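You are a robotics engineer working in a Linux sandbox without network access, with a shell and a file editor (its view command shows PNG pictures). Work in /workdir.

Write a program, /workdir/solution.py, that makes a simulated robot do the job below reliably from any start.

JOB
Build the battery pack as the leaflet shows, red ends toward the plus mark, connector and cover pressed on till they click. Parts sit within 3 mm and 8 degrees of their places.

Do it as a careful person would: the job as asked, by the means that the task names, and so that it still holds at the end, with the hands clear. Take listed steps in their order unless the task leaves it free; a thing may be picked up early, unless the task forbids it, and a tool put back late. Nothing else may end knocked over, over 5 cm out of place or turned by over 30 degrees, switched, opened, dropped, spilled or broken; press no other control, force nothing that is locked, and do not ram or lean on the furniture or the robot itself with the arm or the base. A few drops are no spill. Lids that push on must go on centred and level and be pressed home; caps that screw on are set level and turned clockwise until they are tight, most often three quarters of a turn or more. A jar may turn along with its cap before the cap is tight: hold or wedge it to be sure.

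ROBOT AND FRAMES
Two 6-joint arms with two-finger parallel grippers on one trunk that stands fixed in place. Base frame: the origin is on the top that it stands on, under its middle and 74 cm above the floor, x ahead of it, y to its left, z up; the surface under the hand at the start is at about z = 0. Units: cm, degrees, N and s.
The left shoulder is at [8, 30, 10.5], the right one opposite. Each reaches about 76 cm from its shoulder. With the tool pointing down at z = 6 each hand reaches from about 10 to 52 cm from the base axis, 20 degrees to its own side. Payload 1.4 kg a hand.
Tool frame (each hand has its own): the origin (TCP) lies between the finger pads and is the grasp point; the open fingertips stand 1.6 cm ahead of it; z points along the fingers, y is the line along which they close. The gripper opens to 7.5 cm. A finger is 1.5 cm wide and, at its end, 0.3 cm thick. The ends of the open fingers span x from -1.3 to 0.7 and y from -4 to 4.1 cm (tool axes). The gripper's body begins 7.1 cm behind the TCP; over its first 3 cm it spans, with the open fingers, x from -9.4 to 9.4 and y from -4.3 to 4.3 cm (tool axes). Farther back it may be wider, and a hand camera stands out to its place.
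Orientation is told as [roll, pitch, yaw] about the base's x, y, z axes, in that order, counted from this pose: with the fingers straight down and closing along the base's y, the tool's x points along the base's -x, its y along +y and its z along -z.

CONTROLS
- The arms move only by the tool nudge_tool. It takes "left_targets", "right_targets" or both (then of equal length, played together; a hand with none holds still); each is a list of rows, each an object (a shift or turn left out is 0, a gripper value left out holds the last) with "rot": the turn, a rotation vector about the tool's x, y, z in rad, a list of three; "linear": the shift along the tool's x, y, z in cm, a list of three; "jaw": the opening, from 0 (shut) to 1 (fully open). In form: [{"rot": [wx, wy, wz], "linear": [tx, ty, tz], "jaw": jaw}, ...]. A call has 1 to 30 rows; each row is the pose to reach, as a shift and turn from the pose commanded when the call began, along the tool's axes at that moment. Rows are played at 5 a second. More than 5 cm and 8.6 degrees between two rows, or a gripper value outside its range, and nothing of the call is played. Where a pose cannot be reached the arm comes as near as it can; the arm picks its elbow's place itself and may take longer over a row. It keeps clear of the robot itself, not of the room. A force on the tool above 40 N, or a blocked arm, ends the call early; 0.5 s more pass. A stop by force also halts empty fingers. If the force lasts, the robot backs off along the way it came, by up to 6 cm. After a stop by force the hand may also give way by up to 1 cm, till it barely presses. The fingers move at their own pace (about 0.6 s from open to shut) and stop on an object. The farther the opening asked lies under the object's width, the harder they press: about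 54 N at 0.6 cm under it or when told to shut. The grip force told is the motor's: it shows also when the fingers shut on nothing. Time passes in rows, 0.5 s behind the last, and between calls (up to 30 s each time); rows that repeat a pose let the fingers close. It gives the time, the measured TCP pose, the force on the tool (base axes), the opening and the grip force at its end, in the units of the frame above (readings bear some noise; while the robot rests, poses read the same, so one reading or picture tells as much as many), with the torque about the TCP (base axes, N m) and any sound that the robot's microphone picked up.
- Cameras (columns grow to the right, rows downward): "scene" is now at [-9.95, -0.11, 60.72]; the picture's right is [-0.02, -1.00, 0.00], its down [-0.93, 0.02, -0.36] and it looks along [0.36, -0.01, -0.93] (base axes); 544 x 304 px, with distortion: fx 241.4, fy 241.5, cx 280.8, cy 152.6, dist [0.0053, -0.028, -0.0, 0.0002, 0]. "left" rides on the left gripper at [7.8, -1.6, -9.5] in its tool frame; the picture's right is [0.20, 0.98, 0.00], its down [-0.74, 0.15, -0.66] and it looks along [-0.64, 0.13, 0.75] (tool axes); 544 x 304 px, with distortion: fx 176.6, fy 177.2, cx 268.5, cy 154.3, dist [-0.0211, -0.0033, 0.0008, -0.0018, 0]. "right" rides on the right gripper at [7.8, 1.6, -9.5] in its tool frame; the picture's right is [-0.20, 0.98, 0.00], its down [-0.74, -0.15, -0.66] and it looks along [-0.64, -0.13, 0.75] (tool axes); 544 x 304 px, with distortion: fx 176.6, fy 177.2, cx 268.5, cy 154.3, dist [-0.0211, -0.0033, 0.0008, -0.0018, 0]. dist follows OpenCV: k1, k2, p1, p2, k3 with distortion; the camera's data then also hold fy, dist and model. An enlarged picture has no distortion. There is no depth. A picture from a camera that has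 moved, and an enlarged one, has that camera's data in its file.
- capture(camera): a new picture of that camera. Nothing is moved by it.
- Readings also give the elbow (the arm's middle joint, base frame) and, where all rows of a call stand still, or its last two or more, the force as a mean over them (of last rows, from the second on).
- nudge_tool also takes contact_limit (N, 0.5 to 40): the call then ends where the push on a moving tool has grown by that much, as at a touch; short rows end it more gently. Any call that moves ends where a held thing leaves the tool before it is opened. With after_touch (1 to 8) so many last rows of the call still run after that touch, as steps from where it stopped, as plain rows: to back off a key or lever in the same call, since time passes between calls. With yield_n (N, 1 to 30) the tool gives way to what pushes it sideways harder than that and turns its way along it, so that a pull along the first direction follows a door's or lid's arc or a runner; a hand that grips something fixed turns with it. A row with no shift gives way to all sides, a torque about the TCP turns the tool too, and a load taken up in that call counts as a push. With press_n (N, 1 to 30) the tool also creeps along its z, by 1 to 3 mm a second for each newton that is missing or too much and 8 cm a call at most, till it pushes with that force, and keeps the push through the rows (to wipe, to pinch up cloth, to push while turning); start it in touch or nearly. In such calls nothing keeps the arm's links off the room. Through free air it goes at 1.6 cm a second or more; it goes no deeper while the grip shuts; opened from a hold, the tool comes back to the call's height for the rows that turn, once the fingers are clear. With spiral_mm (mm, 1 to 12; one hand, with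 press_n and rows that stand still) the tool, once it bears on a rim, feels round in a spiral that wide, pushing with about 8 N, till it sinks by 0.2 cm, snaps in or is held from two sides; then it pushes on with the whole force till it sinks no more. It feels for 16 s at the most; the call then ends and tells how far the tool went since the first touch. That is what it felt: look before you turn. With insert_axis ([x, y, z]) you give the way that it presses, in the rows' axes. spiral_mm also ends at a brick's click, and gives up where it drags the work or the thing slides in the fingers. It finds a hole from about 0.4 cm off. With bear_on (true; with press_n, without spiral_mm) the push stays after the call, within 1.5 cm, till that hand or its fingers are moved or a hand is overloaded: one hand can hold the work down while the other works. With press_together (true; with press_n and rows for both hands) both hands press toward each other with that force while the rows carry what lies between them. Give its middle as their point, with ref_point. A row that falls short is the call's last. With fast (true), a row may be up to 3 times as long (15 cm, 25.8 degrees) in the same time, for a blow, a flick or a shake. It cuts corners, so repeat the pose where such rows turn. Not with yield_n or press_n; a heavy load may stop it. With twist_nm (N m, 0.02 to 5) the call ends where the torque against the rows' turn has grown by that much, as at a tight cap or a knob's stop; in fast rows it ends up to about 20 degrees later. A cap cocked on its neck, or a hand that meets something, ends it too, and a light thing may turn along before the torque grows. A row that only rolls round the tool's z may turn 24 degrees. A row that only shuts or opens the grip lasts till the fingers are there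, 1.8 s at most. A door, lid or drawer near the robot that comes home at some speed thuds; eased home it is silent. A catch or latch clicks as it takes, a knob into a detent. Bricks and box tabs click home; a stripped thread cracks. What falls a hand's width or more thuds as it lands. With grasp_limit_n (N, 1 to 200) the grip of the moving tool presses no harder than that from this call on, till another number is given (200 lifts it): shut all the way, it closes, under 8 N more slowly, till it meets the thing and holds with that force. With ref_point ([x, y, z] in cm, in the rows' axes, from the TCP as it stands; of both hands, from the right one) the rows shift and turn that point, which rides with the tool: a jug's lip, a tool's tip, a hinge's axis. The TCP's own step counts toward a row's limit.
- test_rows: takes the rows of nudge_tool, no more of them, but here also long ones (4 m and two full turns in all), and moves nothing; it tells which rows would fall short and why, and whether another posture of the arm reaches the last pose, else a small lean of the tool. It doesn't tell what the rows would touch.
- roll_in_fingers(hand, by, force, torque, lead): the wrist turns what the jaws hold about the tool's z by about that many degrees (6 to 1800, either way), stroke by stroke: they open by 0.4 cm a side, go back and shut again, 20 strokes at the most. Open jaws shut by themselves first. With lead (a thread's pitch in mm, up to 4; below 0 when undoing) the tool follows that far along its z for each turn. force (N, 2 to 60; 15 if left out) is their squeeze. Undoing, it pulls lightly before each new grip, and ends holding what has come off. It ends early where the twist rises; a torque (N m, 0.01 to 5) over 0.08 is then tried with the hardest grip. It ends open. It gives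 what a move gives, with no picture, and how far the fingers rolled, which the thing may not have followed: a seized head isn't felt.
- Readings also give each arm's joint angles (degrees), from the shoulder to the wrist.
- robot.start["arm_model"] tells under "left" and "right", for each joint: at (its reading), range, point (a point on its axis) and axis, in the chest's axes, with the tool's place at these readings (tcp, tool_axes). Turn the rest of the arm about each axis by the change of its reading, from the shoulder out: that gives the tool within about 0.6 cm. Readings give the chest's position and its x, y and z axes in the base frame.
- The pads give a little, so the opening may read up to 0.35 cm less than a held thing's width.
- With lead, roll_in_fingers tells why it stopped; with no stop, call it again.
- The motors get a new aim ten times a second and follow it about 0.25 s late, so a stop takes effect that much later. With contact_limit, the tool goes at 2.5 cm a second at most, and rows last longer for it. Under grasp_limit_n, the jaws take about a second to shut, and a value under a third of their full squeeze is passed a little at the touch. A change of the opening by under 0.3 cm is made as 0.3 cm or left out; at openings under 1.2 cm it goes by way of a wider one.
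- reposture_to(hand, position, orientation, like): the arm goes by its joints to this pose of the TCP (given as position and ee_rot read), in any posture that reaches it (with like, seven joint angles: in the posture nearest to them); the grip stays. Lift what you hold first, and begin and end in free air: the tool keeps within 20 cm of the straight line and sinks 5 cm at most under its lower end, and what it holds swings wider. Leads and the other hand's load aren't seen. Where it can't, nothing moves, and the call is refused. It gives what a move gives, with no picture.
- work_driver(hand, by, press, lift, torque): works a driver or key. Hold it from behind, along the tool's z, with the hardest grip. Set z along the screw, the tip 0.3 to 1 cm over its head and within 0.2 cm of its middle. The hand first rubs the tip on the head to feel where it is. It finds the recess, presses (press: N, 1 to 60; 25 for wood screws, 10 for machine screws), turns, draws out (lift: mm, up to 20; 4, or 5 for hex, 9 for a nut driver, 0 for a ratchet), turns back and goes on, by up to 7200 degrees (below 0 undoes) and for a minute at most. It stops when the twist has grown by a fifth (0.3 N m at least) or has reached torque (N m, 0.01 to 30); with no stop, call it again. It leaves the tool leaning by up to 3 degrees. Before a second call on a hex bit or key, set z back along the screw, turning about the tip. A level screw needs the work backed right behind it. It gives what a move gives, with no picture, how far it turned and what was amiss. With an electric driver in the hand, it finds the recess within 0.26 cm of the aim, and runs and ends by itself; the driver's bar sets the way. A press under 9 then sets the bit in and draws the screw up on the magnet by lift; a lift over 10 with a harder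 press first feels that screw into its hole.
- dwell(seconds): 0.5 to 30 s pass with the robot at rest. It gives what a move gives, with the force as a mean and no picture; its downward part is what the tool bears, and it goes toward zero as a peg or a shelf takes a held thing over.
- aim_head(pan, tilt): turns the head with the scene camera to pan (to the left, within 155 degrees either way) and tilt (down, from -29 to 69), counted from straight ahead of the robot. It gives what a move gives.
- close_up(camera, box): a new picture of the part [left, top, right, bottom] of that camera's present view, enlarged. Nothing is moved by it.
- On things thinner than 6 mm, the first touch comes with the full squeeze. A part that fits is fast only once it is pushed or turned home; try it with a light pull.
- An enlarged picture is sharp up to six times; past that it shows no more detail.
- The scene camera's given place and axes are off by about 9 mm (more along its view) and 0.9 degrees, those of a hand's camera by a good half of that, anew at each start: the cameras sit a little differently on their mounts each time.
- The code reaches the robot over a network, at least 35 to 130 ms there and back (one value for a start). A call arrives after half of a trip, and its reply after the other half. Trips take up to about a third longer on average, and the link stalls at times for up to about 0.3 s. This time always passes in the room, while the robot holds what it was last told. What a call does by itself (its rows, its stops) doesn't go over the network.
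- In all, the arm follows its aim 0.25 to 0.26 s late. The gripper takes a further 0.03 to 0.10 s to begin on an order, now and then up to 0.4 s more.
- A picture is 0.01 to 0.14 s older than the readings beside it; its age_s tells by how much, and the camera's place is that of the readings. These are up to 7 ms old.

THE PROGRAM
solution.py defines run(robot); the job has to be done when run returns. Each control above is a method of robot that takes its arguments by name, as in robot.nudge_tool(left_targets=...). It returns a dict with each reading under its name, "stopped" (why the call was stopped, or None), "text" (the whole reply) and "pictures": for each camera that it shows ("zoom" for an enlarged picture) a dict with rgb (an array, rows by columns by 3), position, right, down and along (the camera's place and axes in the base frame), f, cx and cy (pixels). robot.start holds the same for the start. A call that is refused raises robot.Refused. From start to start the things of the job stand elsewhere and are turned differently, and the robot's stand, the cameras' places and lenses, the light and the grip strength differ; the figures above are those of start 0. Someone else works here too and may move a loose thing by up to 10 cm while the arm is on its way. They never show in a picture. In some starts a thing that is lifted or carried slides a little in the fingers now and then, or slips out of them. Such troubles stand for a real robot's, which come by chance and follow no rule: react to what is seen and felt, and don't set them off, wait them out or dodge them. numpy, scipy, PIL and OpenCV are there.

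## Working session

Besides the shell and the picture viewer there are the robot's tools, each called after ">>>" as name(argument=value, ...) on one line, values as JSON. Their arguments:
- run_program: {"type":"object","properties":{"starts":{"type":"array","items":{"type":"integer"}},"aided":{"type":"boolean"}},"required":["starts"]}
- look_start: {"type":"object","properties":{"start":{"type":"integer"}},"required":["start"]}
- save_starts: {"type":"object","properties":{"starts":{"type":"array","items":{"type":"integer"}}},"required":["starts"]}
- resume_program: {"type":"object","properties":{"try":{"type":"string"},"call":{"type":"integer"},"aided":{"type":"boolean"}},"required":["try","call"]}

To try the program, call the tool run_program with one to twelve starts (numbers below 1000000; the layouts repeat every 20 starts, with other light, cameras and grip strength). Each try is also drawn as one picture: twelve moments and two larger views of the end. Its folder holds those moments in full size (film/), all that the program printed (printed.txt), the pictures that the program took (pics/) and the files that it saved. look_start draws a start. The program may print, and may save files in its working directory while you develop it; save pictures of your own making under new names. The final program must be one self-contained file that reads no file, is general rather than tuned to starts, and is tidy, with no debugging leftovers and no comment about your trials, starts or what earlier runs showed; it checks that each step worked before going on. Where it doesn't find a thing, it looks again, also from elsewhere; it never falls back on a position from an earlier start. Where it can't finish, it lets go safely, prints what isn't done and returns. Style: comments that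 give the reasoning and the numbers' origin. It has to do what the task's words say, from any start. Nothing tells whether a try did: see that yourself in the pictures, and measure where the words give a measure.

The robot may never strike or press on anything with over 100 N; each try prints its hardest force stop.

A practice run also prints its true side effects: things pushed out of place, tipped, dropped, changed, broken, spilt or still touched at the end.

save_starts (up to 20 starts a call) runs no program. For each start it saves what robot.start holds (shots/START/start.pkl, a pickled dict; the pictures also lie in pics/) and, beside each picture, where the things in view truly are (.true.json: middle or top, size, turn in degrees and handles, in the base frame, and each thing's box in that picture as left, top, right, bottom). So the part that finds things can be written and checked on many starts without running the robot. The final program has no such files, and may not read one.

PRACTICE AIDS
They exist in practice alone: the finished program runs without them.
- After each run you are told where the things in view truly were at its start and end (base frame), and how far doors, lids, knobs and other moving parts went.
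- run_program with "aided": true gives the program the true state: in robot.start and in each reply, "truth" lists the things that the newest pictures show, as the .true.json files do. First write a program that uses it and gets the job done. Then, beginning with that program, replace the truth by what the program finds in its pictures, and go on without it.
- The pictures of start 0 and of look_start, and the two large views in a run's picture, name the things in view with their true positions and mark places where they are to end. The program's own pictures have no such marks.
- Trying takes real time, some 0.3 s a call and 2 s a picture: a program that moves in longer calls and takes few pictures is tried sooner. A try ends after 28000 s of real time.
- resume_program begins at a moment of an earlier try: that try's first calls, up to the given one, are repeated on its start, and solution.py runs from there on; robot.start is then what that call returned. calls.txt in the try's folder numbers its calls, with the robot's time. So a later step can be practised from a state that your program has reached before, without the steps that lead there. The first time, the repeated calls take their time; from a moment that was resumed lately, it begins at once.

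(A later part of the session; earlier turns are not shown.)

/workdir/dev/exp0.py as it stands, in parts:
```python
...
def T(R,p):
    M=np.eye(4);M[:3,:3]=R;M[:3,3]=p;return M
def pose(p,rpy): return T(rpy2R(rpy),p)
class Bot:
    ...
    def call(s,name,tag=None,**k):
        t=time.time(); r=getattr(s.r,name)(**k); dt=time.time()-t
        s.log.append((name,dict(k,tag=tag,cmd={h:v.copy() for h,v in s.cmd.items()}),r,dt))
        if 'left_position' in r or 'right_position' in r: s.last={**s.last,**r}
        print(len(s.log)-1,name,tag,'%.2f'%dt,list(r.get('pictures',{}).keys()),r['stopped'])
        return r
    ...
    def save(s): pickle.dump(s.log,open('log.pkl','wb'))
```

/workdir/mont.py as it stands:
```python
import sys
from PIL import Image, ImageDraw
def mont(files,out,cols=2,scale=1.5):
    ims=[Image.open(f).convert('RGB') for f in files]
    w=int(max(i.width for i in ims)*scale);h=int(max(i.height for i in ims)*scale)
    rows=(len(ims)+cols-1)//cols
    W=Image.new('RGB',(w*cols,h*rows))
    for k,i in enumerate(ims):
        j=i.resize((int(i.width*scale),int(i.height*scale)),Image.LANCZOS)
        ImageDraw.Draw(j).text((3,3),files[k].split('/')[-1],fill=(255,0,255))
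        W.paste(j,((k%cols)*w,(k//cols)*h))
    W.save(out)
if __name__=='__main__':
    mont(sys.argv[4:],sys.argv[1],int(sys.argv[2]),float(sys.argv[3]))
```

```bash
cd /workdir/runs/004_start7; head -c 2000 printed.txt; ls pics; python3 ../../mont.py /tmp/m.png 3 1 pics/0{02,03,04,05,06,07,08,09,10}_zoom.png; python3 ../../mont.py /tmp/m2.png 3 1 pics/0{11,12,13,14,15,16,17,18,19}_zoom.png
```

```text
1 nudge_tool a 1.22 [] None
   err [-0.05  0.02  0.1 ] [ 0.   0.  -0.1] [-5.0, -2.8, -1.3] [25.7, 33.3, 0.0, 62.4, 84.3, 90.0, 25.8]
clock: 2.1
left_position: [39.78, 29.64, 12.22]
left_ee_rot: [-0.3, 1.3, 0.0]
left_wrist_force: [-0.1, 0.0, -0.1]
left_wrist_torque: [-0.01, 0.04, -0.01]
left_finger_gap: 7.49
left_grasp_force: 0.1
left_joint angles: [0.4, 26.0, 0.0, 73.4, 81.9, 89.7, 0.4]
left_elbow: [19.59, 29.92, 34.22]
right_position: [38.95, -11.98, 12.1]
right_ee_rot: [0.0, 0.0, -0.1]
right_wrist_force: [-5.0, -2.8, -1.3]
right_wrist_torque: [0.05, -0.05, 0.05]
right_finger_gap: 7.49
right_grasp_force: 0.0
right_joint angles: [25.7, 33.3, 0.0, 62.4, 84.3, 90.0, 25.8]
right_elbow: [20.89, -22.81, 32.61]
right joints allow a turn about the tool's z of: [90.0, -150.0]
chest position: [0.0, 0.01, 10.5]
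chest axes: [[1.0, 0.0, 0.0], [0.0, 1.0, 0.0], [0.0, 0.0, 1.0]]
head pan, tilt: [1.0, 53.4]
dict_keys(['stopped', 'text', 'clock', 'left_position', 'left_ee_rot', 'left_wrist_force', 'left_wrist_torque', 'left_finger_gap', 'left_grasp_force', 'left_joint angles', 'left_elbow', 'right_position', 'right_ee_rot', 'right_wrist_force', 'right_wrist_torque', 'right_finger_gap', 'right_grasp_force', 'right_joint angles', 'right_elbow', "right joints allow a turn about the tool's z of", 'chest position', 'chest axes', 'head pan, tilt', 'truth', 'pictures'])
2 capture None 0.52 ['right'] None
taken
3 nudge_tool b 0.63 [] None
   err [-2.62  0.06  3.21] [  0.  -16.7   0.2] [-1.4, -0.3, -1.6] [25.0, 37.7, 0.0, 57.9, 87.4, 88.6, 24.8]
4 close_up b 0.48 ['zoom'] None
5 close_up b 0.36 ['zoom'] None
6 close_up b 0.44 ['zoom'] None
7 close_up b 0.32 ['zoom'] None
8 close_up b 0.32 ['zoom'] None
9 close_up b 0.33 ['zoom'] None
10 close_up b 0.38 ['zoom'] None
11 close_up b 0.36 ['zoom'] None
12 close_up b 0.42 ['zoom'] None
13 nudge_tool c 2.56 [] None
   err [-2.28 -0.02  1.65] [  0.  -16.3  -0.4] [1.4, 0.1, 0.3] [40.2, 6.6, 0.0, 106.0, 54.8, 100.4, -50.5]
14 close_up c 0.66 ['zoom']000_left.json
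000_left.png
000_right.json
000_right.png
000_scene.json
000_scene.png
002_right.json
002_right.png
004_zoom.json
004_zoom.png
005_zoom.json
005_zoom.png
006_zoom.json
006_zoom.png
007_zoom.json
007_zoom.png
008_zoom.json
008_zoom.png
009_zoom.json
009_zoom.png
010_zoom.json
010_zoom.png
011_zoom.json
011_zoom.png
012_zoom.json
012_zoom.png
015_zoom.json
015_zoom.png
016_zoom.json
016_zoom.png
017_zoom.json
017_zoom.png
018_zoom.json
018_zoom.png
019_zoom.json
019_zoom.png
020_zoom.json
020_zoom.png
021_zoom.json
021_zoom.png
022_zoom.json
022_zoom.png
023_zoom.json
023_zoom.pngTraceback (most recent call last):
  File "/workdir/runs/004_start7/../../mont.py", line 14, in <module>
    mont(sys.argv[4:],sys.argv[1],int(sys.argv[2]),float(sys.argv[3]))
    ~~~~^^^^^^^^^^^^^^^^^^^^^^^^^^^^^^^^^^^^^^^^^^^^^^^^^^^^^^^^^^^^^^
  File "/workdir/runs/004_start7/../../mont.py", line 4, in mont
    ims=[Image.open(f).convert('RGB') for f in files]
         ~~~~~~~~~~^^^
    fp = builtins.open(filename, "rb")
FileNotFoundError: [Errno 2] No such file or directory: 'pics/002_zoom.png'
Traceback (most recent call last):
  File "/workdir/runs/004_start7/../../mont.py", line 14, in <module>
    mont(sys.argv[4:],sys.argv[1],int(sys.argv[2]),float(sys.argv[3]))
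    ~~~~^^^^^^^^^^^^^^^^^^^^^^^^^^^^^^^^^^^^^^^^^^^^^^^^^^^^^^^^^^^^^^
  File "/workdir/runs/004_start7/../../mont.py", line 4, in mont
    ims=[Image.open(f).convert('RGB') for f in files]
         ~~~~~~~~~~^^^
FileNotFoundError: [Errno 2] No such file or directory: 'pics/013_zoom.png'
```

View /tmp/m.png

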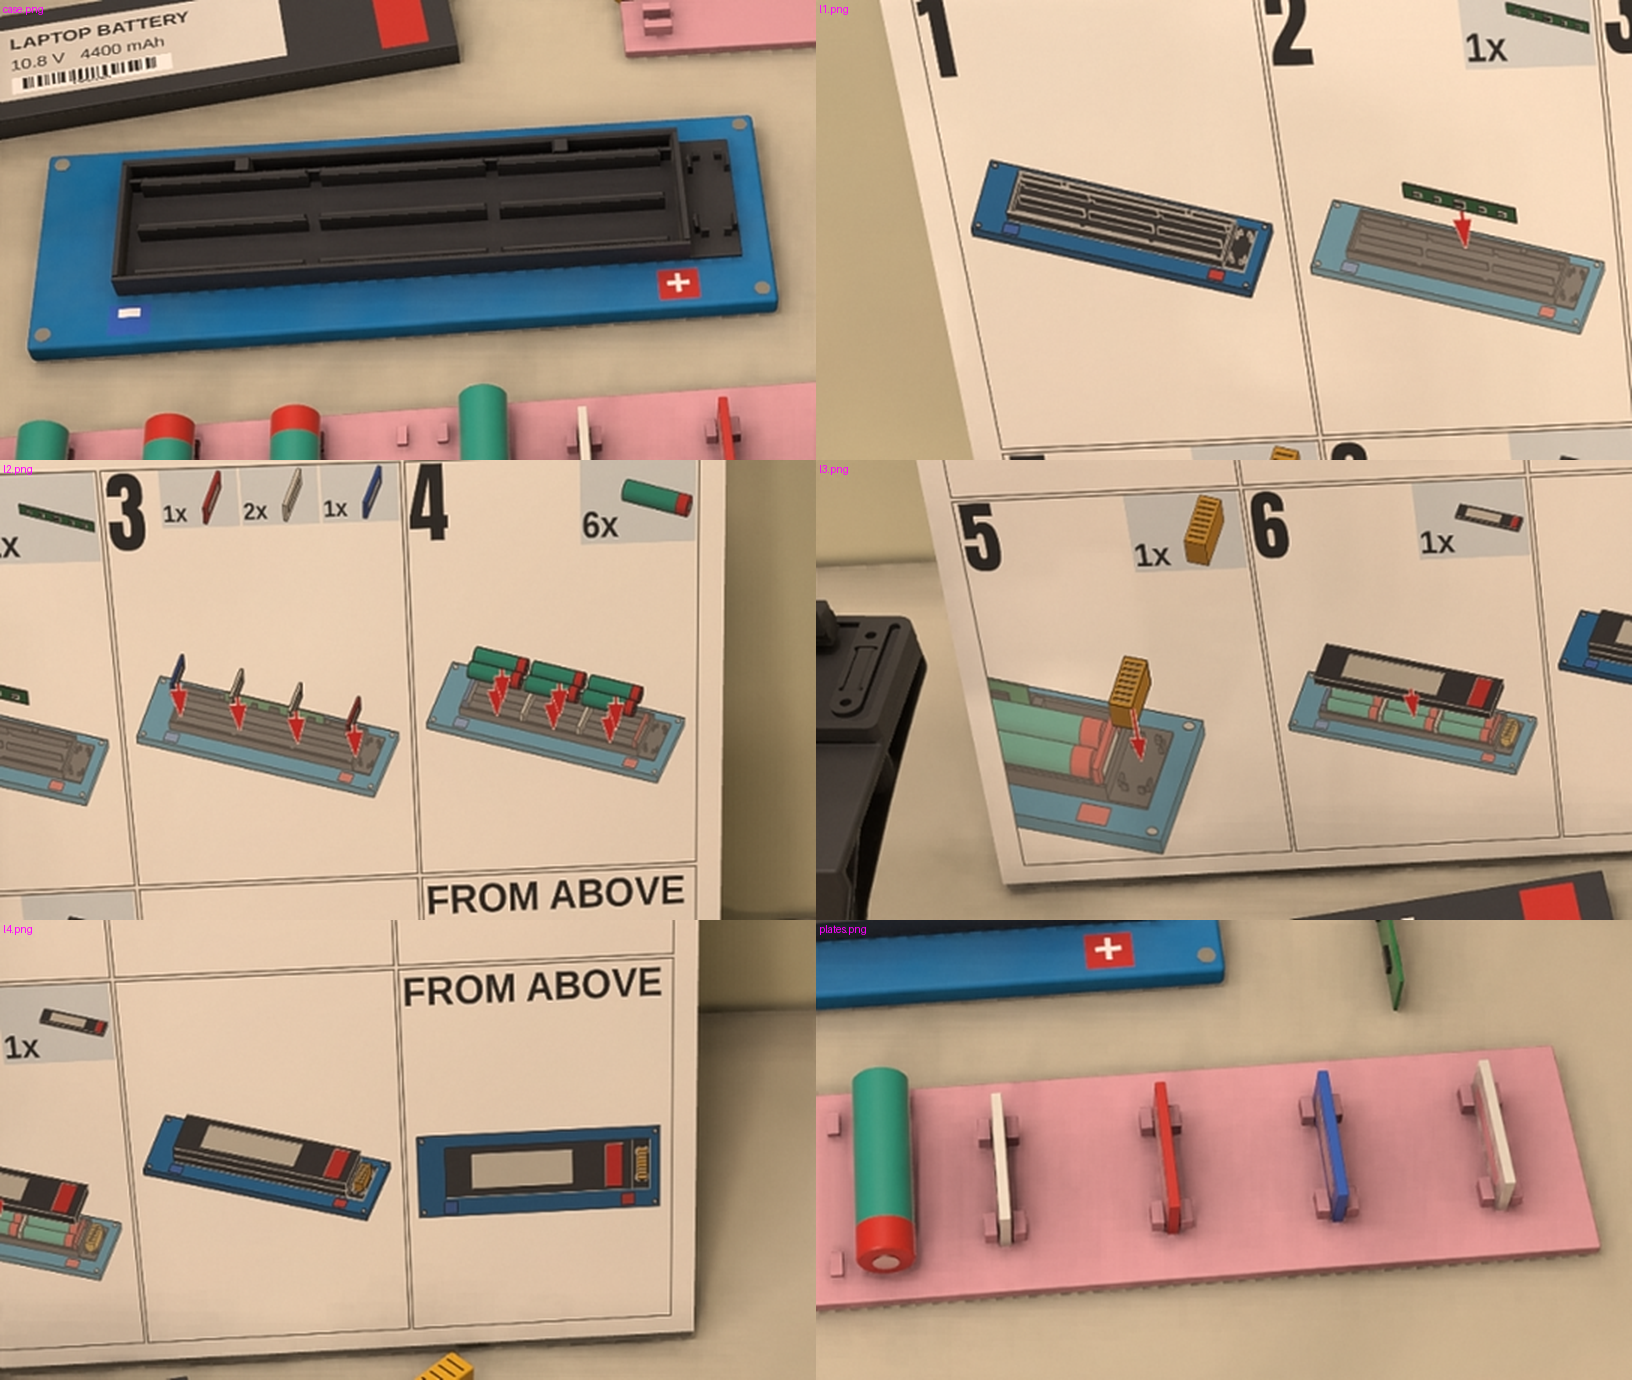

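View /tmp/m2.png

```text
The path /tmp/m2.png does not exist. Please provide a valid path.
```

```bash
cd /workdir; cat > dev/tools.py <<'E'
import numpy as np, pickle, cv2
from PIL import Image
def load(run): return pickle.load(open(f'/workdir/runs/{run}/log.pkl','rb'))
def stitch(pics,f=None):
    f=f or pics[0]['f']
    ext=np.array([[(-p['cx'])/p['f'],(-p['cy'])/p['f'],(p['rgb'].shape[1]-1-p['cx'])/p['f'],(p['rgb'].shape[0]-1-p['cy'])/p['f']] for p in pics])
    x0,y0=ext[:,:2].min(0);x1,y1=ext[:,2:].max(0)
    W,H=int((x1-x0)*f),int((y1-y0)*f);cx,cy=-x0*f,-y0*f
    out=np.zeros((H,W,3),np.uint8)
    for p in pics:
        s=f/p['f'];M=np.array([[s,0,cx-s*p['cx']],[0,s,cy-s*p['cy']]])
        im=cv2.warpAffine(p['rgb'],M,(W,H),flags=cv2.INTER_CUBIC,borderMode=cv2.BORDER_REPLICATE)
        m=cv2.warpAffine(np.ones(p['rgb'].shape[:2],np.uint8),M,(W,H),flags=cv2.INTER_NEAREST)>0
        out[m]=im[m]
    q=dict(pics[0]);q.update(rgb=out,f=f,cx=cx,cy=cy);return q
def bytag(log,tag): return [e[2]['pictures']['zoom'] for e in log if e[0]=='close_up' and e[1]['tag']==tag]
def gam(im,g=0.6): return (255*(im/255.)**g).astype(np.uint8)
E
cd dev; python3 -c "
from tools import *
L=load('004_start7')
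for t in 'bc':
    P=bytag(L,t)
    for p in P[:9:4]: print(p['f'],p['cx'],p['cy'],p['rgb'].shape)
    q=stitch(P);Image.fromarray(gam(q['rgb'],.7)).save(f'/tmp/{t}.png');print(q['rgb'].shape)
"
```

```text
604.9 772.0 566.9 (307, 544, 3)
680.7 265.3 294.5 (307, 544, 3)
631.0 -256.9 -5.1 (307, 544, 3)
(874, 1571, 3)
604.9 772.0 566.9 (307, 544, 3)
680.7 265.3 294.5 (307, 544, 3)
631.0 -256.9 -5.1 (307, 544, 3)
(874, 1571, 3)
```

View /tmp/b.png

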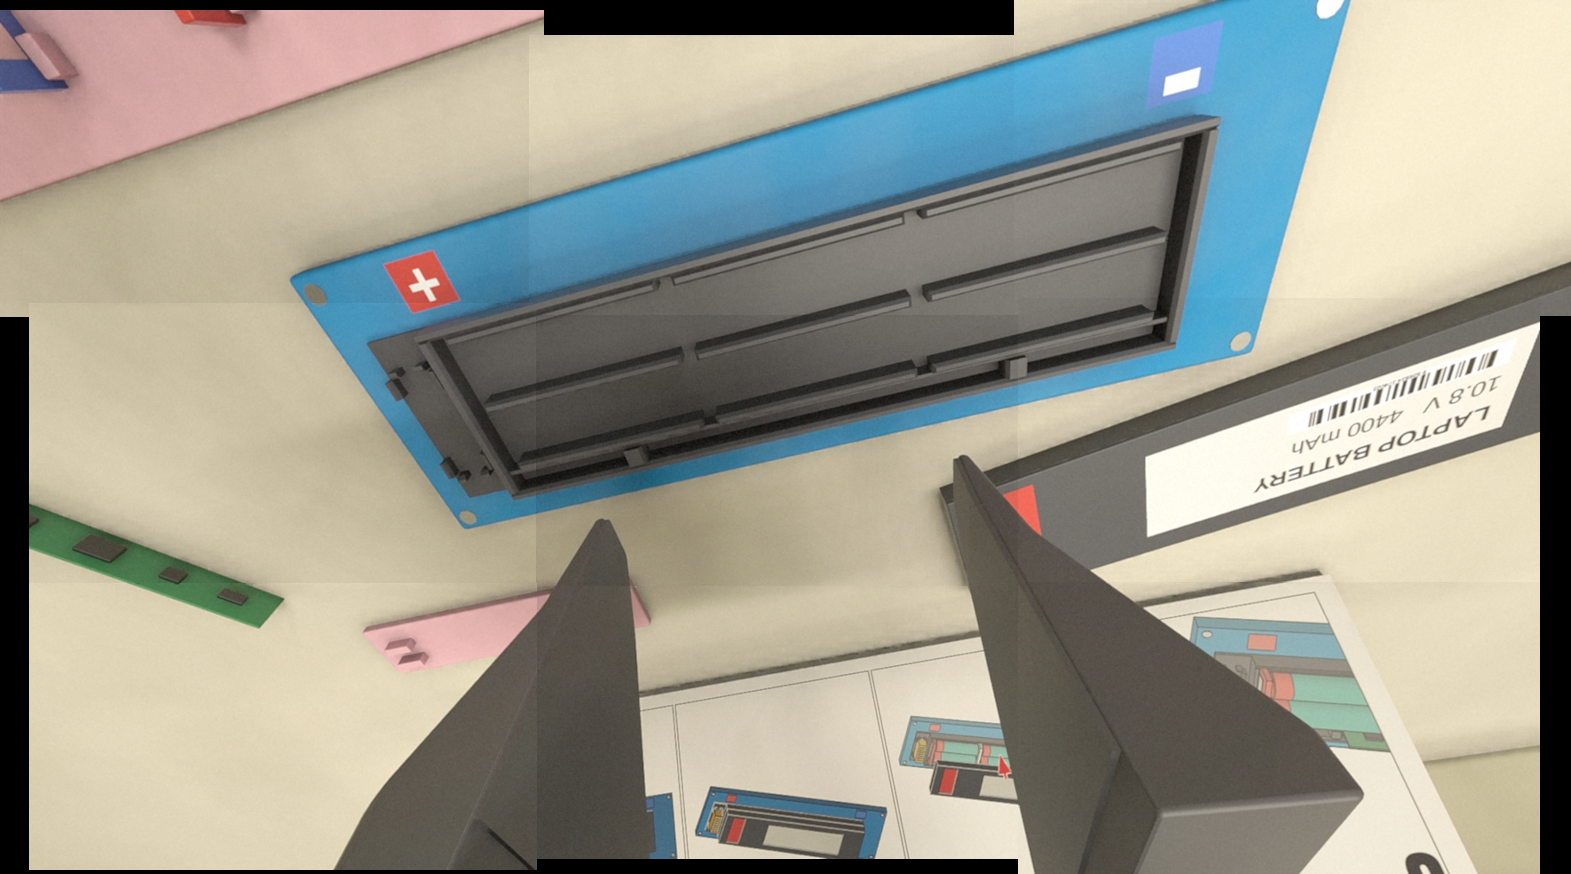

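View /tmp/c.png

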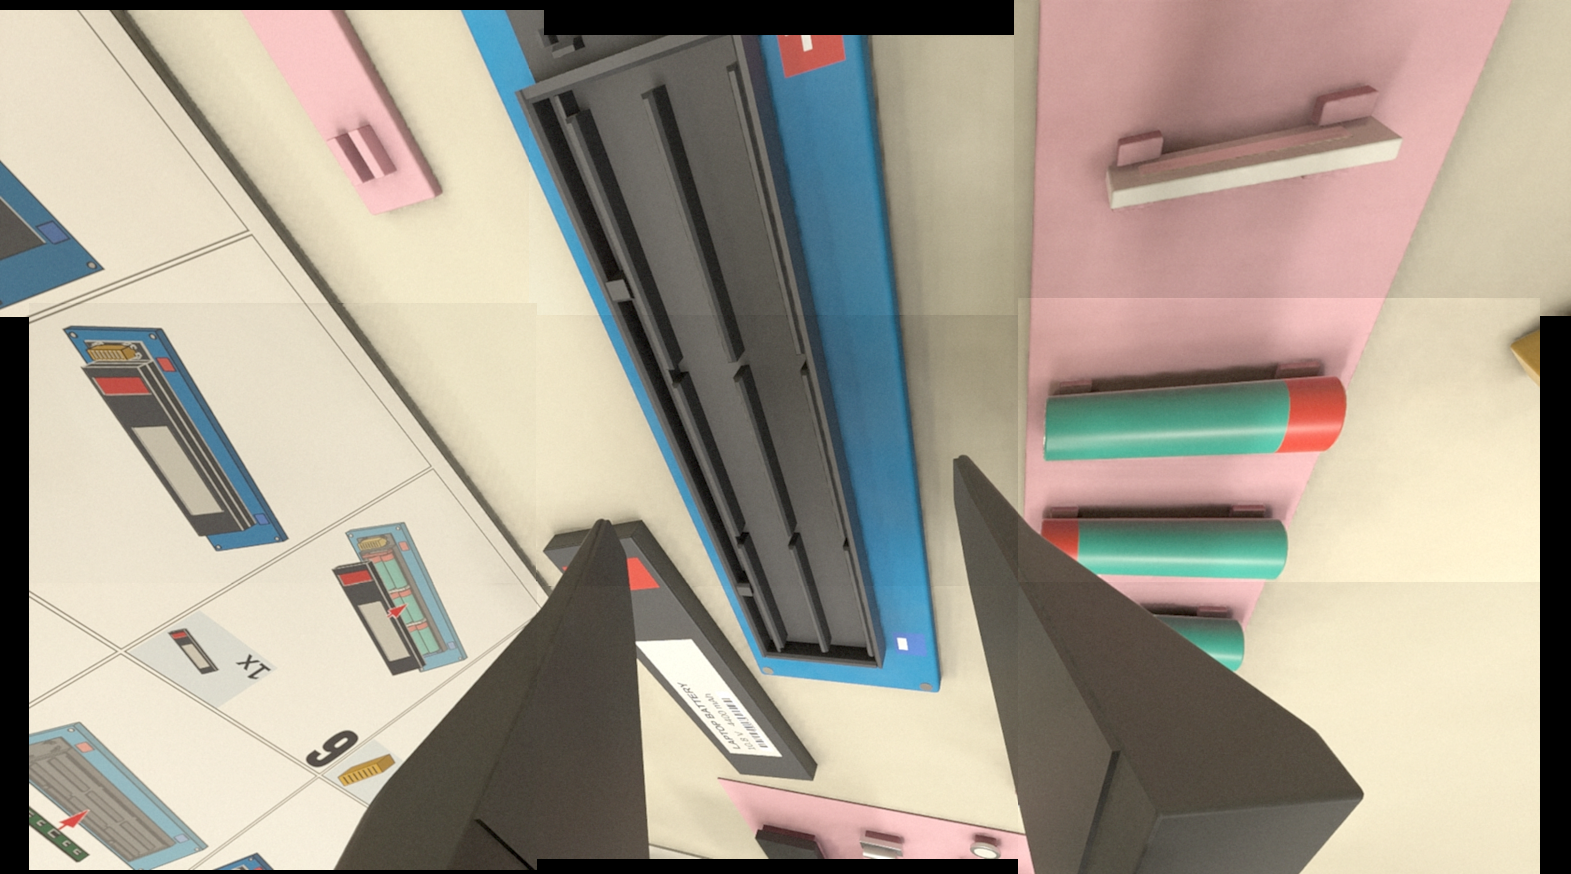

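```bash
cd /workdir; cat >> dev/exp0.py <<'E'

class Kin:
    def __init__(s,start,h):
        m=start['arm_model'][h]; k=[0,1,3,4,5,6]
        s.at=np.array(m['at'])[k]; s.rng=np.array(m['range'])[k]
        s.pt=np.array(m['point'])[k]+np.array(start['chest position']); s.ax=np.array(m['axis'])[k]
        s.ax/=np.linalg.norm(s.ax,axis=1)[:,None]
        s.M=T(Rot.from_matrix(np.array(m['tool_axes']).T).as_matrix(),np.array(m['tcp'])+np.array(start['chest position']))
    def fk(s,q,jac=False):
        A=np.eye(4);ax=[];pt=[]
        Rs=Rot.from_rotvec(s.ax*np.radians(q-s.at)[:,None]).as_matrix()
        for i in range(6):
            ax.append(A[:3,:3]@s.ax[i]);pt.append(A[:3,:3]@s.pt[i]+A[:3,3])
            A=A@T(Rs[i],s.pt[i]-Rs[i]@s.pt[i])
        A=A@s.M
        if not jac: return A
        ax=np.array(ax);pt=np.array(pt)
        return A,np.vstack([np.cross(ax,A[:3,3]-pt).T,ax.T])
    def ik(s,G,q):
        q=np.array(q,float)
        for _ in range(60):
            A,J=s.fk(q,True)
            e=np.r_[G[:3,3]-A[:3,3],20*Rot.from_matrix(G[:3,:3]@A[:3,:3].T).as_rotvec()]
            if np.linalg.norm(e)<1e-3: break
            J[3:]*=20
            d=np.degrees(np.linalg.solve(J.T@J+.3*np.eye(6),J.T@e)); d*=min(1,20/np.abs(d).max())
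            q=np.clip(q+d,s.rng[:,0]+1,s.rng[:,1]-1)
        return q,np.linalg.norm(e)
def q6(r,h): return np.array(r[h+'_joint angles'])[[0,1,3,4,5,6]]
def campose(p): return T(Rot.from_matrix(np.array([p['right'],p['down'],p['along']]).T).as_matrix(),p['position'])
def proj_full(p,Xc):
    x=Xc[:,0]/Xc[:,2];y=Xc[:,1]/Xc[:,2];k1,k2,p1,p2,k3=p['dist'];r2=x*x+y*y;g=1+k1*r2+k2*r2*r2
    return np.c_[p['f']*(x*g+2*p1*x*y+p2*(r2+2*x*x))+p['cx'],p['fy']*(y*g+p1*(r2+2*y*y)+2*p2*x*y)+p['cy']]
def cover(b,cam,tag,pts,w=110,maxn=14):
    p=b.call('capture',tag=tag,camera=cam)['pictures'][cam]
    C=np.linalg.inv(campose(p));Xc=np.array(pts)@C[:3,:3].T+C[:3,3];Xc=Xc[Xc[:,2]>2]
    Xc=Xc[np.hypot(Xc[:,0],Xc[:,1])<1.9*Xc[:,2]]
    uv=proj_full(p,Xc);uv=uv[(uv[:,0]>0)&(uv[:,0]<544)&(uv[:,1]>0)&(uv[:,1]<304)]
    h=w*304/544;lo=np.maximum(uv.min(0)-8,0);hi=np.minimum(uv.max(0)+8,[544,304])
    nx=int(np.ceil((hi[0]-lo[0])/w/.92));ny=int(np.ceil((hi[1]-lo[1])/h/.92))
    for y in np.linspace(lo[1],hi[1]-h,ny):
        for x in np.linspace(lo[0],hi[0]-w,nx):
            x=np.clip(x,0,544-w);y=np.clip(y,0,304-h)
            if ((uv[:,0]>x-5)&(uv[:,0]<x+w+5)&(uv[:,1]>y-5)&(uv[:,1]<y+h+5)).any():
                b.call('close_up',tag=tag,camera=cam,box=[float(x),float(y),float(x+w),float(y+h)])
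def grid(x0,x1,y0,y1,z): return np.array([[x,y,z] for x in np.linspace(x0,x1,12) for y in np.linspace(y0,y1,30)])
E
cat dev/exp0.py > solution.py; cat >> solution.py <<'E'
def run(robot):
    b=Bot(robot)
    K={h:Kin(robot.start,h) for h in('left','right')}
    def go(h,p,rpy,tag):
        G=pose(p,rpy);q,e=K[h].ik(G,q6(b.last,h));print('ik',np.round(q),e)
        if e>.05: return False
        b.go(h,G,tag=tag,hold=2);return True
    J=grid(32,43,-25,5,1.5)
    try:
        go('right',[35,-36,12],[0,0,0],'x')
        cover(b,'scene','s',np.r_[J,grid(22,30,-35,15,1)],w=70)
        for tag,p,rpy in [('a',[38,-10,9],[0,0,0]),('b',[43,-17,8],[0,-5,0]),('c',[41,-3,8],[0,-10,0]),('d',[34,-10,7],[0,-20,0]),('e',[37,-13,7],[0,0,90]),('f',[38,-3,7],[0,0,90]),('g',[36,-19,7],[0,0,90]),('h',[32,-14,7],[0,0,140])]:
            if go('right',p,rpy,tag): cover(b,'right',tag,np.r_[J,grid(23,29,-28,-8,1)] if tag in'de' else J,w=130)
        go('right',[35,-30,12],[0,0,70],'x')
        go('right',[35,-36,12],[0,0,0],'x')
        for tag,p,rpy in [('i',[37,-3,8],[0,-10,-80]),('j',[35,-12,7],[0,-25,-75])]:
            if go('left',p,rpy,tag): cover(b,'left',tag,J,w=130)
    finally: b.save()
E
```

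```text
(no output)
```

>>> run_program(starts=[7])

```text
start 7: the program ran to its end; ended at 38 s after 137 calls; force stops 0; side effects: none; picture: runs/005_start7/film.png
truly, at the start (base frame, cm): battery cell middle [25.9, 12.5, 1.5], turned 90.0 degrees; battery cell middle [25.9, 7.9, 1.5], turned 90.0 degrees; battery cell middle [25.9, 3.3, 1.5], turned 90.0 degrees; battery cell middle [25.9, -1.3, 1.5], turned 90.0 degrees; battery cell middle [25.9, -5.9, 1.5], turned 90.0 degrees; battery cell middle [25.9, -10.5, 1.5], turned 90.0 degrees; blue contact plate middle [25.9, -26.9, 1.4], turned -90.0 degrees; white contact plate middle [25.9, -16.5, 1.4], turned -90.0 degrees; white contact plate middle [25.9, -32.1, 1.4], turned -90.0 degrees; red contact plate middle [25.9, -21.7, 1.4], turned -90.0 degrees; protection board middle [40.0, -38.7, 0.9], turned 41.0 degrees; battery connector middle [17.6, -11.9, 0.8], turned -51.0 degrees; battery cover middle [46.9, 5.7, 0.6], turned -80.0 degrees; lid hinge middle [38.9, 31.0, 1.4], turned 0.0 degrees; lid hinge middle [38.9, 26.0, 1.4], turned 0.0 degrees; speaker middle [38.9, 37.3, 1.4], turned -90.0 degrees
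truly, at the end (base frame, cm): battery cell middle [25.9, 12.5, 1.5], turned 90.0 degrees; battery cell middle [25.9, 7.9, 1.5], turned 90.0 degrees; battery cell middle [25.9, 3.3, 1.5], turned 90.0 degrees; battery cell middle [25.9, -1.3, 1.5], turned 90.0 degrees; battery cell middle [25.9, -5.9, 1.5], turned 90.0 degrees; battery cell middle [25.9, -10.5, 1.5], turned 90.0 degrees; blue contact plate middle [25.9, -26.9, 1.4], turned -90.0 degrees; white contact plate middle [25.9, -16.5, 1.4], turned -90.0 degrees; white contact plate middle [25.9, -32.1, 1.4], turned -90.0 degrees; red contact plate middle [25.9, -21.7, 1.4], turned -90.0 degrees; protection board middle [40.0, -38.7, 0.9], turned 41.0 degrees; battery connector middle [17.6, -11.9, 0.8], turned -51.0 degrees; battery cover middle [46.9, 5.7, 0.6], turned -80.0 degrees; leaflet middle [64.3, -10.0, 13.3], turned -90.0 degrees

ik [ 27.  15. 100.  65.  90. -63.] 0.0005205730873139109
92 nudge_tool g 1.09 [] None
   err [-0.03  0.13 -0.1 ] [-0.2  0.3 -0.2] [1.0, 0.6, 0.7] [27.4, 15.8, 0.0, 99.4, 65.2, 90.1, -62.4]
93 capture g 0.51 ['right'] None
94 close_up g 0.34 ['zoom'] None
95 close_up g 0.36 ['zoom'] None
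96 close_up g 0.32 ['zoom'] None
97 close_up g 0.34 ['zoom'] None
98 close_up g 0.31 ['zoom'] None
99 close_up g 0.32 ['zoom'] None
100 close_up g 0.36 ['zoom'] None
101 close_up g 0.33 ['zoom'] None
ik [  40.    6.  111.   63.   90. -100.] 2.522935570437772e-06
102 nudge_tool h 1.06 [] None
   err [ 0.08  0.   -0.15] [-0.2  0.1 -0.5] [0.7, 0.1, -0.6] [39.7, 6.7, 0.0, 110.5, 63.0, 90.1, -99.8]
103 capture h 1.03 ['right'] None
104 close_up h 0.31 ['zoom'] None
105 close_up h 0.35 ['zoom'] None
106 close_up h 0.30 ['zoom'] None
107 close_up h 0.34 ['zoom'] None
108 close_up h 0.33 ['zoom'] None
109 close_up h 0.35 ['zoom'] None
110 close_up h 0.35 ['zoom'] None
111 close_up h 0.32 ['zoom'] None
112 close_up h 0.32 ['zoom'] None
113 close_up h 0.35 ['zoom'] None
114 close_up h 0.37 ['zoom'] None
115 close_up h 0.37 ['zoom'] None
ik [  8.   8.  97.  75.  90. -62.] 0.00014122341627127922
116 nudge_tool x 1.42 [] None
   err [-0.05 -0.03 -0.06] [ 0.  -0.2  0.3] [-1.1, 0.7, -1.2] [7.7, 7.4, 0.0, 98.0, 74.4, 90.0, -62.6]
ik [-10.  15.  89.  76.  90. -10.] 0.00010738600422424379
117 nudge_tool x 1.43 [] None
   err [-0.03  0.11 -0.01] [-0.1 -0.1  0.4] [1.7, 0.1, 0.8] [-9.9, 14.5, 0.0, 89.3, 76.0, 90.1, -10.3]
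ik [ 48.  44.  53.  75.  85. -32.] 1.9480322442439617e-05
118 nudge_tool i 1.92 [] None
   err [0.05 0.03 0.18] [-0.4 -0.3  0.4] [-1.8, 1.6, -0.9] [47.7, 43.6, 0.0, 53.3, 74.2, 84.7, -31.5]
119 capture i 0.45 ['left'] None
120 close_up i 0.32 ['zoom'] None
121 close_up i 0.29 ['zoom'] None
122 close_up i 0.34 ['zoom'] None
123 close_up i 0.36 ['zoom'] None
124 close_up i 0.37 ['zoom'] None
125 close_up i 0.34 ['zoom'] None
126 close_up i 0.37 ['zoom'] None
127 close_up i 0.33 ['zoom'] None
ik [ 54.  43.  59.  55.  81. -19.] 5.8343699863779445e-05
128 nudge_tool j 0.81 [] None
   err [ 0.07  0.17 -0.19] [0.6 0.2 0.1] [0.2, -1.0, -1.0] [54.1, 43.5, 0.0, 58.2, 55.4, 81.5, -19.1]
129 capture j 0.59 ['left'] None
130 close_up j 0.35 ['zoom'] None
131 close_up j 0.34 ['zoom'] None
132 close_up j 0.33 ['zoom'] None
133 close_up j 0.35 ['zoom'] None
134 close_up j 0.36 ['zoom'] None
135 close_up j 0.32 ['zoom'] None
136 close_up j 0.34 ['zoom'] None
137 close_up j 0.33 ['zoom'] None
```

```bash
cd /workdir; grep -v close_up runs/005_start7/printed.txt
```

```text
ik [-10.  15.  89.  76.  90. -10.] 0.00011597950535112639
1 nudge_tool x 1.07 [] None
   err [ 0.06  0.09 -0.15] [ 0.2  0.4 -0.1] [1.6, -0.3, 0.8] [-10.0, 15.3, 0.0, 88.8, 76.4, 89.9, -9.9]
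2 capture s 0.49 ['scene'] None
ik [29. 33. 70. 77. 90. 29.] 1.936979287705684e-05
15 nudge_tool a 1.38 [] None
   err [-0.07 -0.17  0.15] [0.2 0.  0.1] [-1.1, -2.6, -2.6] [28.6, 32.4, 0.0, 70.5, 77.1, 89.8, 28.5]
16 capture a 0.50 ['right'] None
ik [18. 32. 72. 70. 92. 18.] 6.443706838086014e-05
29 nudge_tool b 0.63 [] None
   err [-0.11  0.1   0.  ] [ 0.2  0.2 -0.1] [0.6, 0.9, 0.9] [18.1, 32.4, 0.0, 72.5, 70.5, 91.3, 18.2]
30 capture b 0.49 ['right'] None
ik [37. 41. 59. 73. 96. 36.] 3.51617182157356e-05
39 nudge_tool c 0.86 [] None
   err [0.01 0.   0.16] [0.4 0.1 0.2] [-1.1, -1.9, -0.7] [36.4, 40.4, 0.0, 58.7, 72.6, 95.5, 35.8]
40 capture c 0.47 ['right'] None
ik [ 37.  10. 106.  48. 102.  35.] 0.0004987677335836068
53 nudge_tool d 0.63 [] None
   err [ 0.07 -0.02 -0.11] [ 0.1  0.3 -0.2] [1.2, -0.1, 0.2] [36.9, 10.0, 0.0, 106.1, 48.0, 101.6, 35.5]
54 capture d 0.36 ['right'] None
ik [ 35.  24.  88.  68.  90. -55.] 0.0003640526070926718
70 nudge_tool e 1.68 [] None
   err [-0.02  0.01  0.  ] [ 0.   0.  -0.3] [-0.8, -0.9, -0.5] [34.6, 23.9, 0.0, 88.1, 68.0, 90.0, -55.1]
71 capture e 0.60 ['right'] None
ik [ 44.  42.  60.  78.  90. -46.] 1.4598332348542673e-05
84 nudge_tool f 0.68 [] None
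   err [ 0.05 -0.08  0.1 ] [ 0.   0.1 -0.1] [-1.1, -2.0, -1.3] [44.3, 41.9, 0.0, 59.7, 78.5, 90.0, -45.6]
85 capture f 0.38 ['right'] None
ik [ 27.  15. 100.  65.  90. -63.] 0.0005205730873139109
92 nudge_tool g 1.09 [] None
   err [-0.03  0.13 -0.1 ] [-0.2  0.3 -0.2] [1.0, 0.6, 0.7] [27.4, 15.8, 0.0, 99.4, 65.2, 90.1, -62.4]
93 capture g 0.51 ['right'] None
ik [  40.    6.  111.   63.   90. -100.] 2.522935570437772e-06
102 nudge_tool h 1.06 [] None
   err [ 0.08  0.   -0.15] [-0.2  0.1 -0.5] [0.7, 0.1, -0.6] [39.7, 6.7, 0.0, 110.5, 63.0, 90.1, -99.8]
103 capture h 1.03 ['right'] None
ik [  8.   8.  97.  75.  90. -62.] 0.00014122341627127922
116 nudge_tool x 1.42 [] None
   err [-0.05 -0.03 -0.06] [ 0.  -0.2  0.3] [-1.1, 0.7, -1.2] [7.7, 7.4, 0.0, 98.0, 74.4, 90.0, -62.6]
ik [-10.  15.  89.  76.  90. -10.] 0.00010738600422424379
117 nudge_tool x 1.43 [] None
   err [-0.03  0.11 -0.01] [-0.1 -0.1  0.4] [1.7, 0.1, 0.8] [-9.9, 14.5, 0.0, 89.3, 76.0, 90.1, -10.3]
ik [ 48.  44.  53.  75.  85. -32.] 1.9480322442439617e-05
118 nudge_tool i 1.92 [] None
   err [0.05 0.03 0.18] [-0.4 -0.3  0.4] [-1.8, 1.6, -0.9] [47.7, 43.6, 0.0, 53.3, 74.2, 84.7, -31.5]
119 capture i 0.45 ['left'] None
ik [ 54.  43.  59.  55.  81. -19.] 5.8343699863779445e-05
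128 nudge_tool j 0.81 [] None
   err [ 0.07  0.17 -0.19] [0.6 0.2 0.1] [0.2, -1.0, -1.0] [54.1, 43.5, 0.0, 58.2, 55.4, 81.5, -19.1]
129 capture j 0.59 ['left'] None
```

```bash
cd /workdir/dev; python3 -c "
from tools import *
L=load('005_start7')
for t in 'sabcdefghij':
    P=bytag(L,t)
    q=stitch(P,f=np.median([p['f'] for p in P]));Image.fromarray(gam(q['rgb'],.65)).save(f'/tmp/{t}.png');print(t,q['rgb'].shape,q['f'],q['position'])
"
```

```text
s (632, 1605, 3) 1988.1 [-7.86  0.14 62.64]
a (725, 1553, 3) 709.9000000000001 [30.14 -8.7  18.59]
b (637, 1890, 3) 694.55 [ 34.32 -15.41  16.71]
c (737, 1679, 3) 704.6 [31.68 -1.59 16.12]
d (798, 2139, 3) 692.2 [23.54 -8.46 13.13]
e (975, 1344, 3) 715.55 [ 35.32 -20.87  16.39]
f (783, 774, 3) 730.0 [ 36.41 -10.95  16.51]
g (949, 727, 3) 732.1 [ 34.35 -26.74  16.36]
h (912, 1167, 3) 722.25 [ 36.94 -20.34  16.28]
i (880, 897, 3) 723.95 [33.62  5.92 16.09]
j (802, 1495, 3) 707.45 [30.52 -1.64 12.23]
```

View /tmp/b.png

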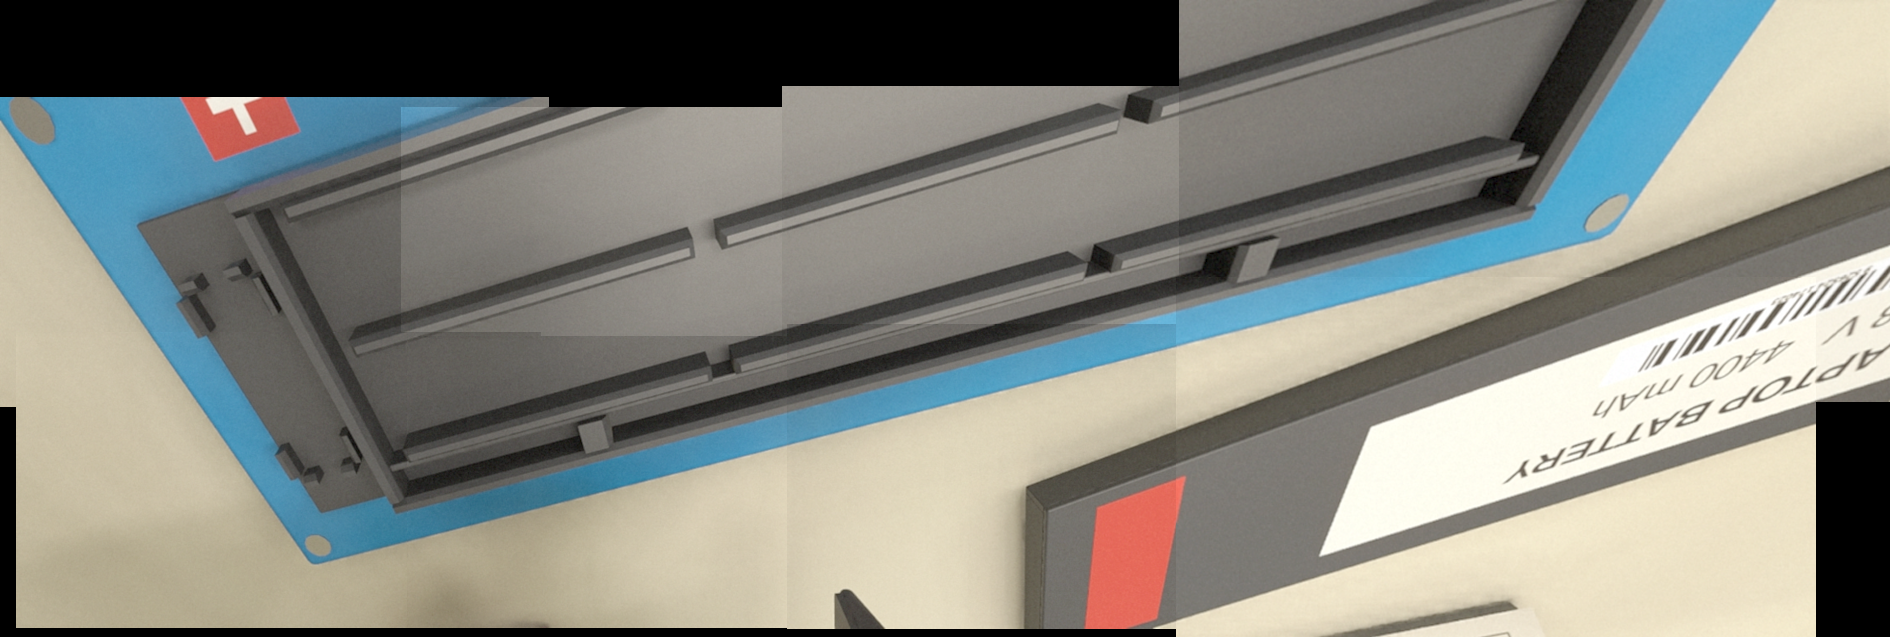

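View /tmp/d.png

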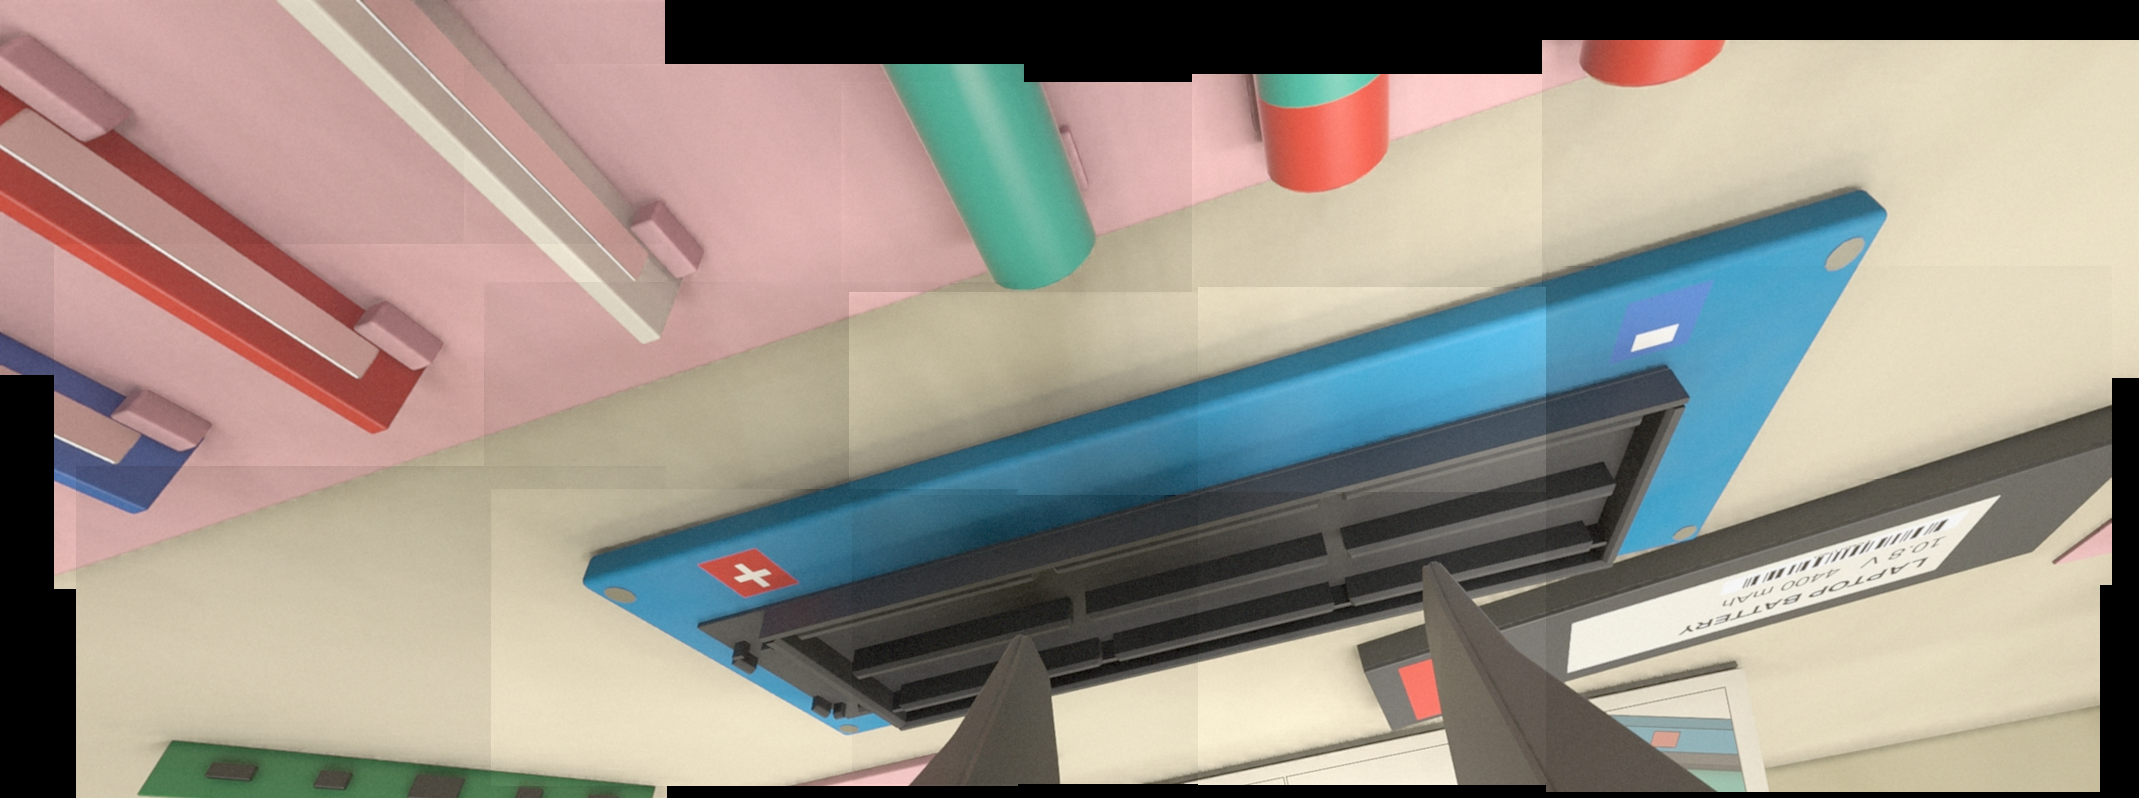

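```bash
cd /workdir/dev; cat >> tools.py <<'E'
from scipy.spatial.transform import Rotation as Rot
def T(R,p):
    M=np.eye(4);M[:3,:3]=R;M[:3,3]=p;return M
def campose(p): return T(Rot.from_matrix(np.array([p['right'],p['down'],p['along']]).T).as_matrix(),p['position'])
def proj(p,C,X):
    Xc=(np.asarray(X,float)-C[:3,3])@C[:3,:3]
    return np.stack([p['f']*Xc[...,0]/Xc[...,2]+p['cx'],p['f']*Xc[...,1]/Xc[...,2]+p['cy']],-1)
def rect(p,C,x0,x1,y0,y1,z,s=50,grid=1,g=.65):
    ys=np.arange(y1,y0,-1/s);xs=np.arange(x1,x0,-1/s)
    Y,X=np.meshgrid(ys,xs);uv=proj(p,C,np.stack([X,Y,np.full_like(X,z)],-1)).astype(np.float32)
    im=gam(cv2.remap(p['rgb'],uv[...,0],uv[...,1],cv2.INTER_CUBIC),g).copy()
    if grid:
        for y in np.arange(np.ceil(y0/grid)*grid,y1,grid):
            u=int(round((y1-y)*s));im[::6,min(u,im.shape[1]-1)]=(255,255,0);cv2.putText(im,'%g'%round(y,2),(u+2,12),0,.4,(255,0,0),1)
        for x in np.arange(np.ceil(x0/grid)*grid,x1,grid):
            v=int(round((x1-x)*s));im[min(v,im.shape[0]-1),::6]=(255,255,0);cv2.putText(im,'%g'%round(x,2),(2,v-2),0,.4,(255,0,0),1)
    return im
E
python3 -c "
from tools import *
L=load('005_start7')
P=bytag(L,'s');q=stitch(P,f=1988.1)
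Image.fromarray(rect(q,campose(q),21,44,-27,7,0.8,50)).save('/tmp/r.png')
"
```

```text
(no output)
```

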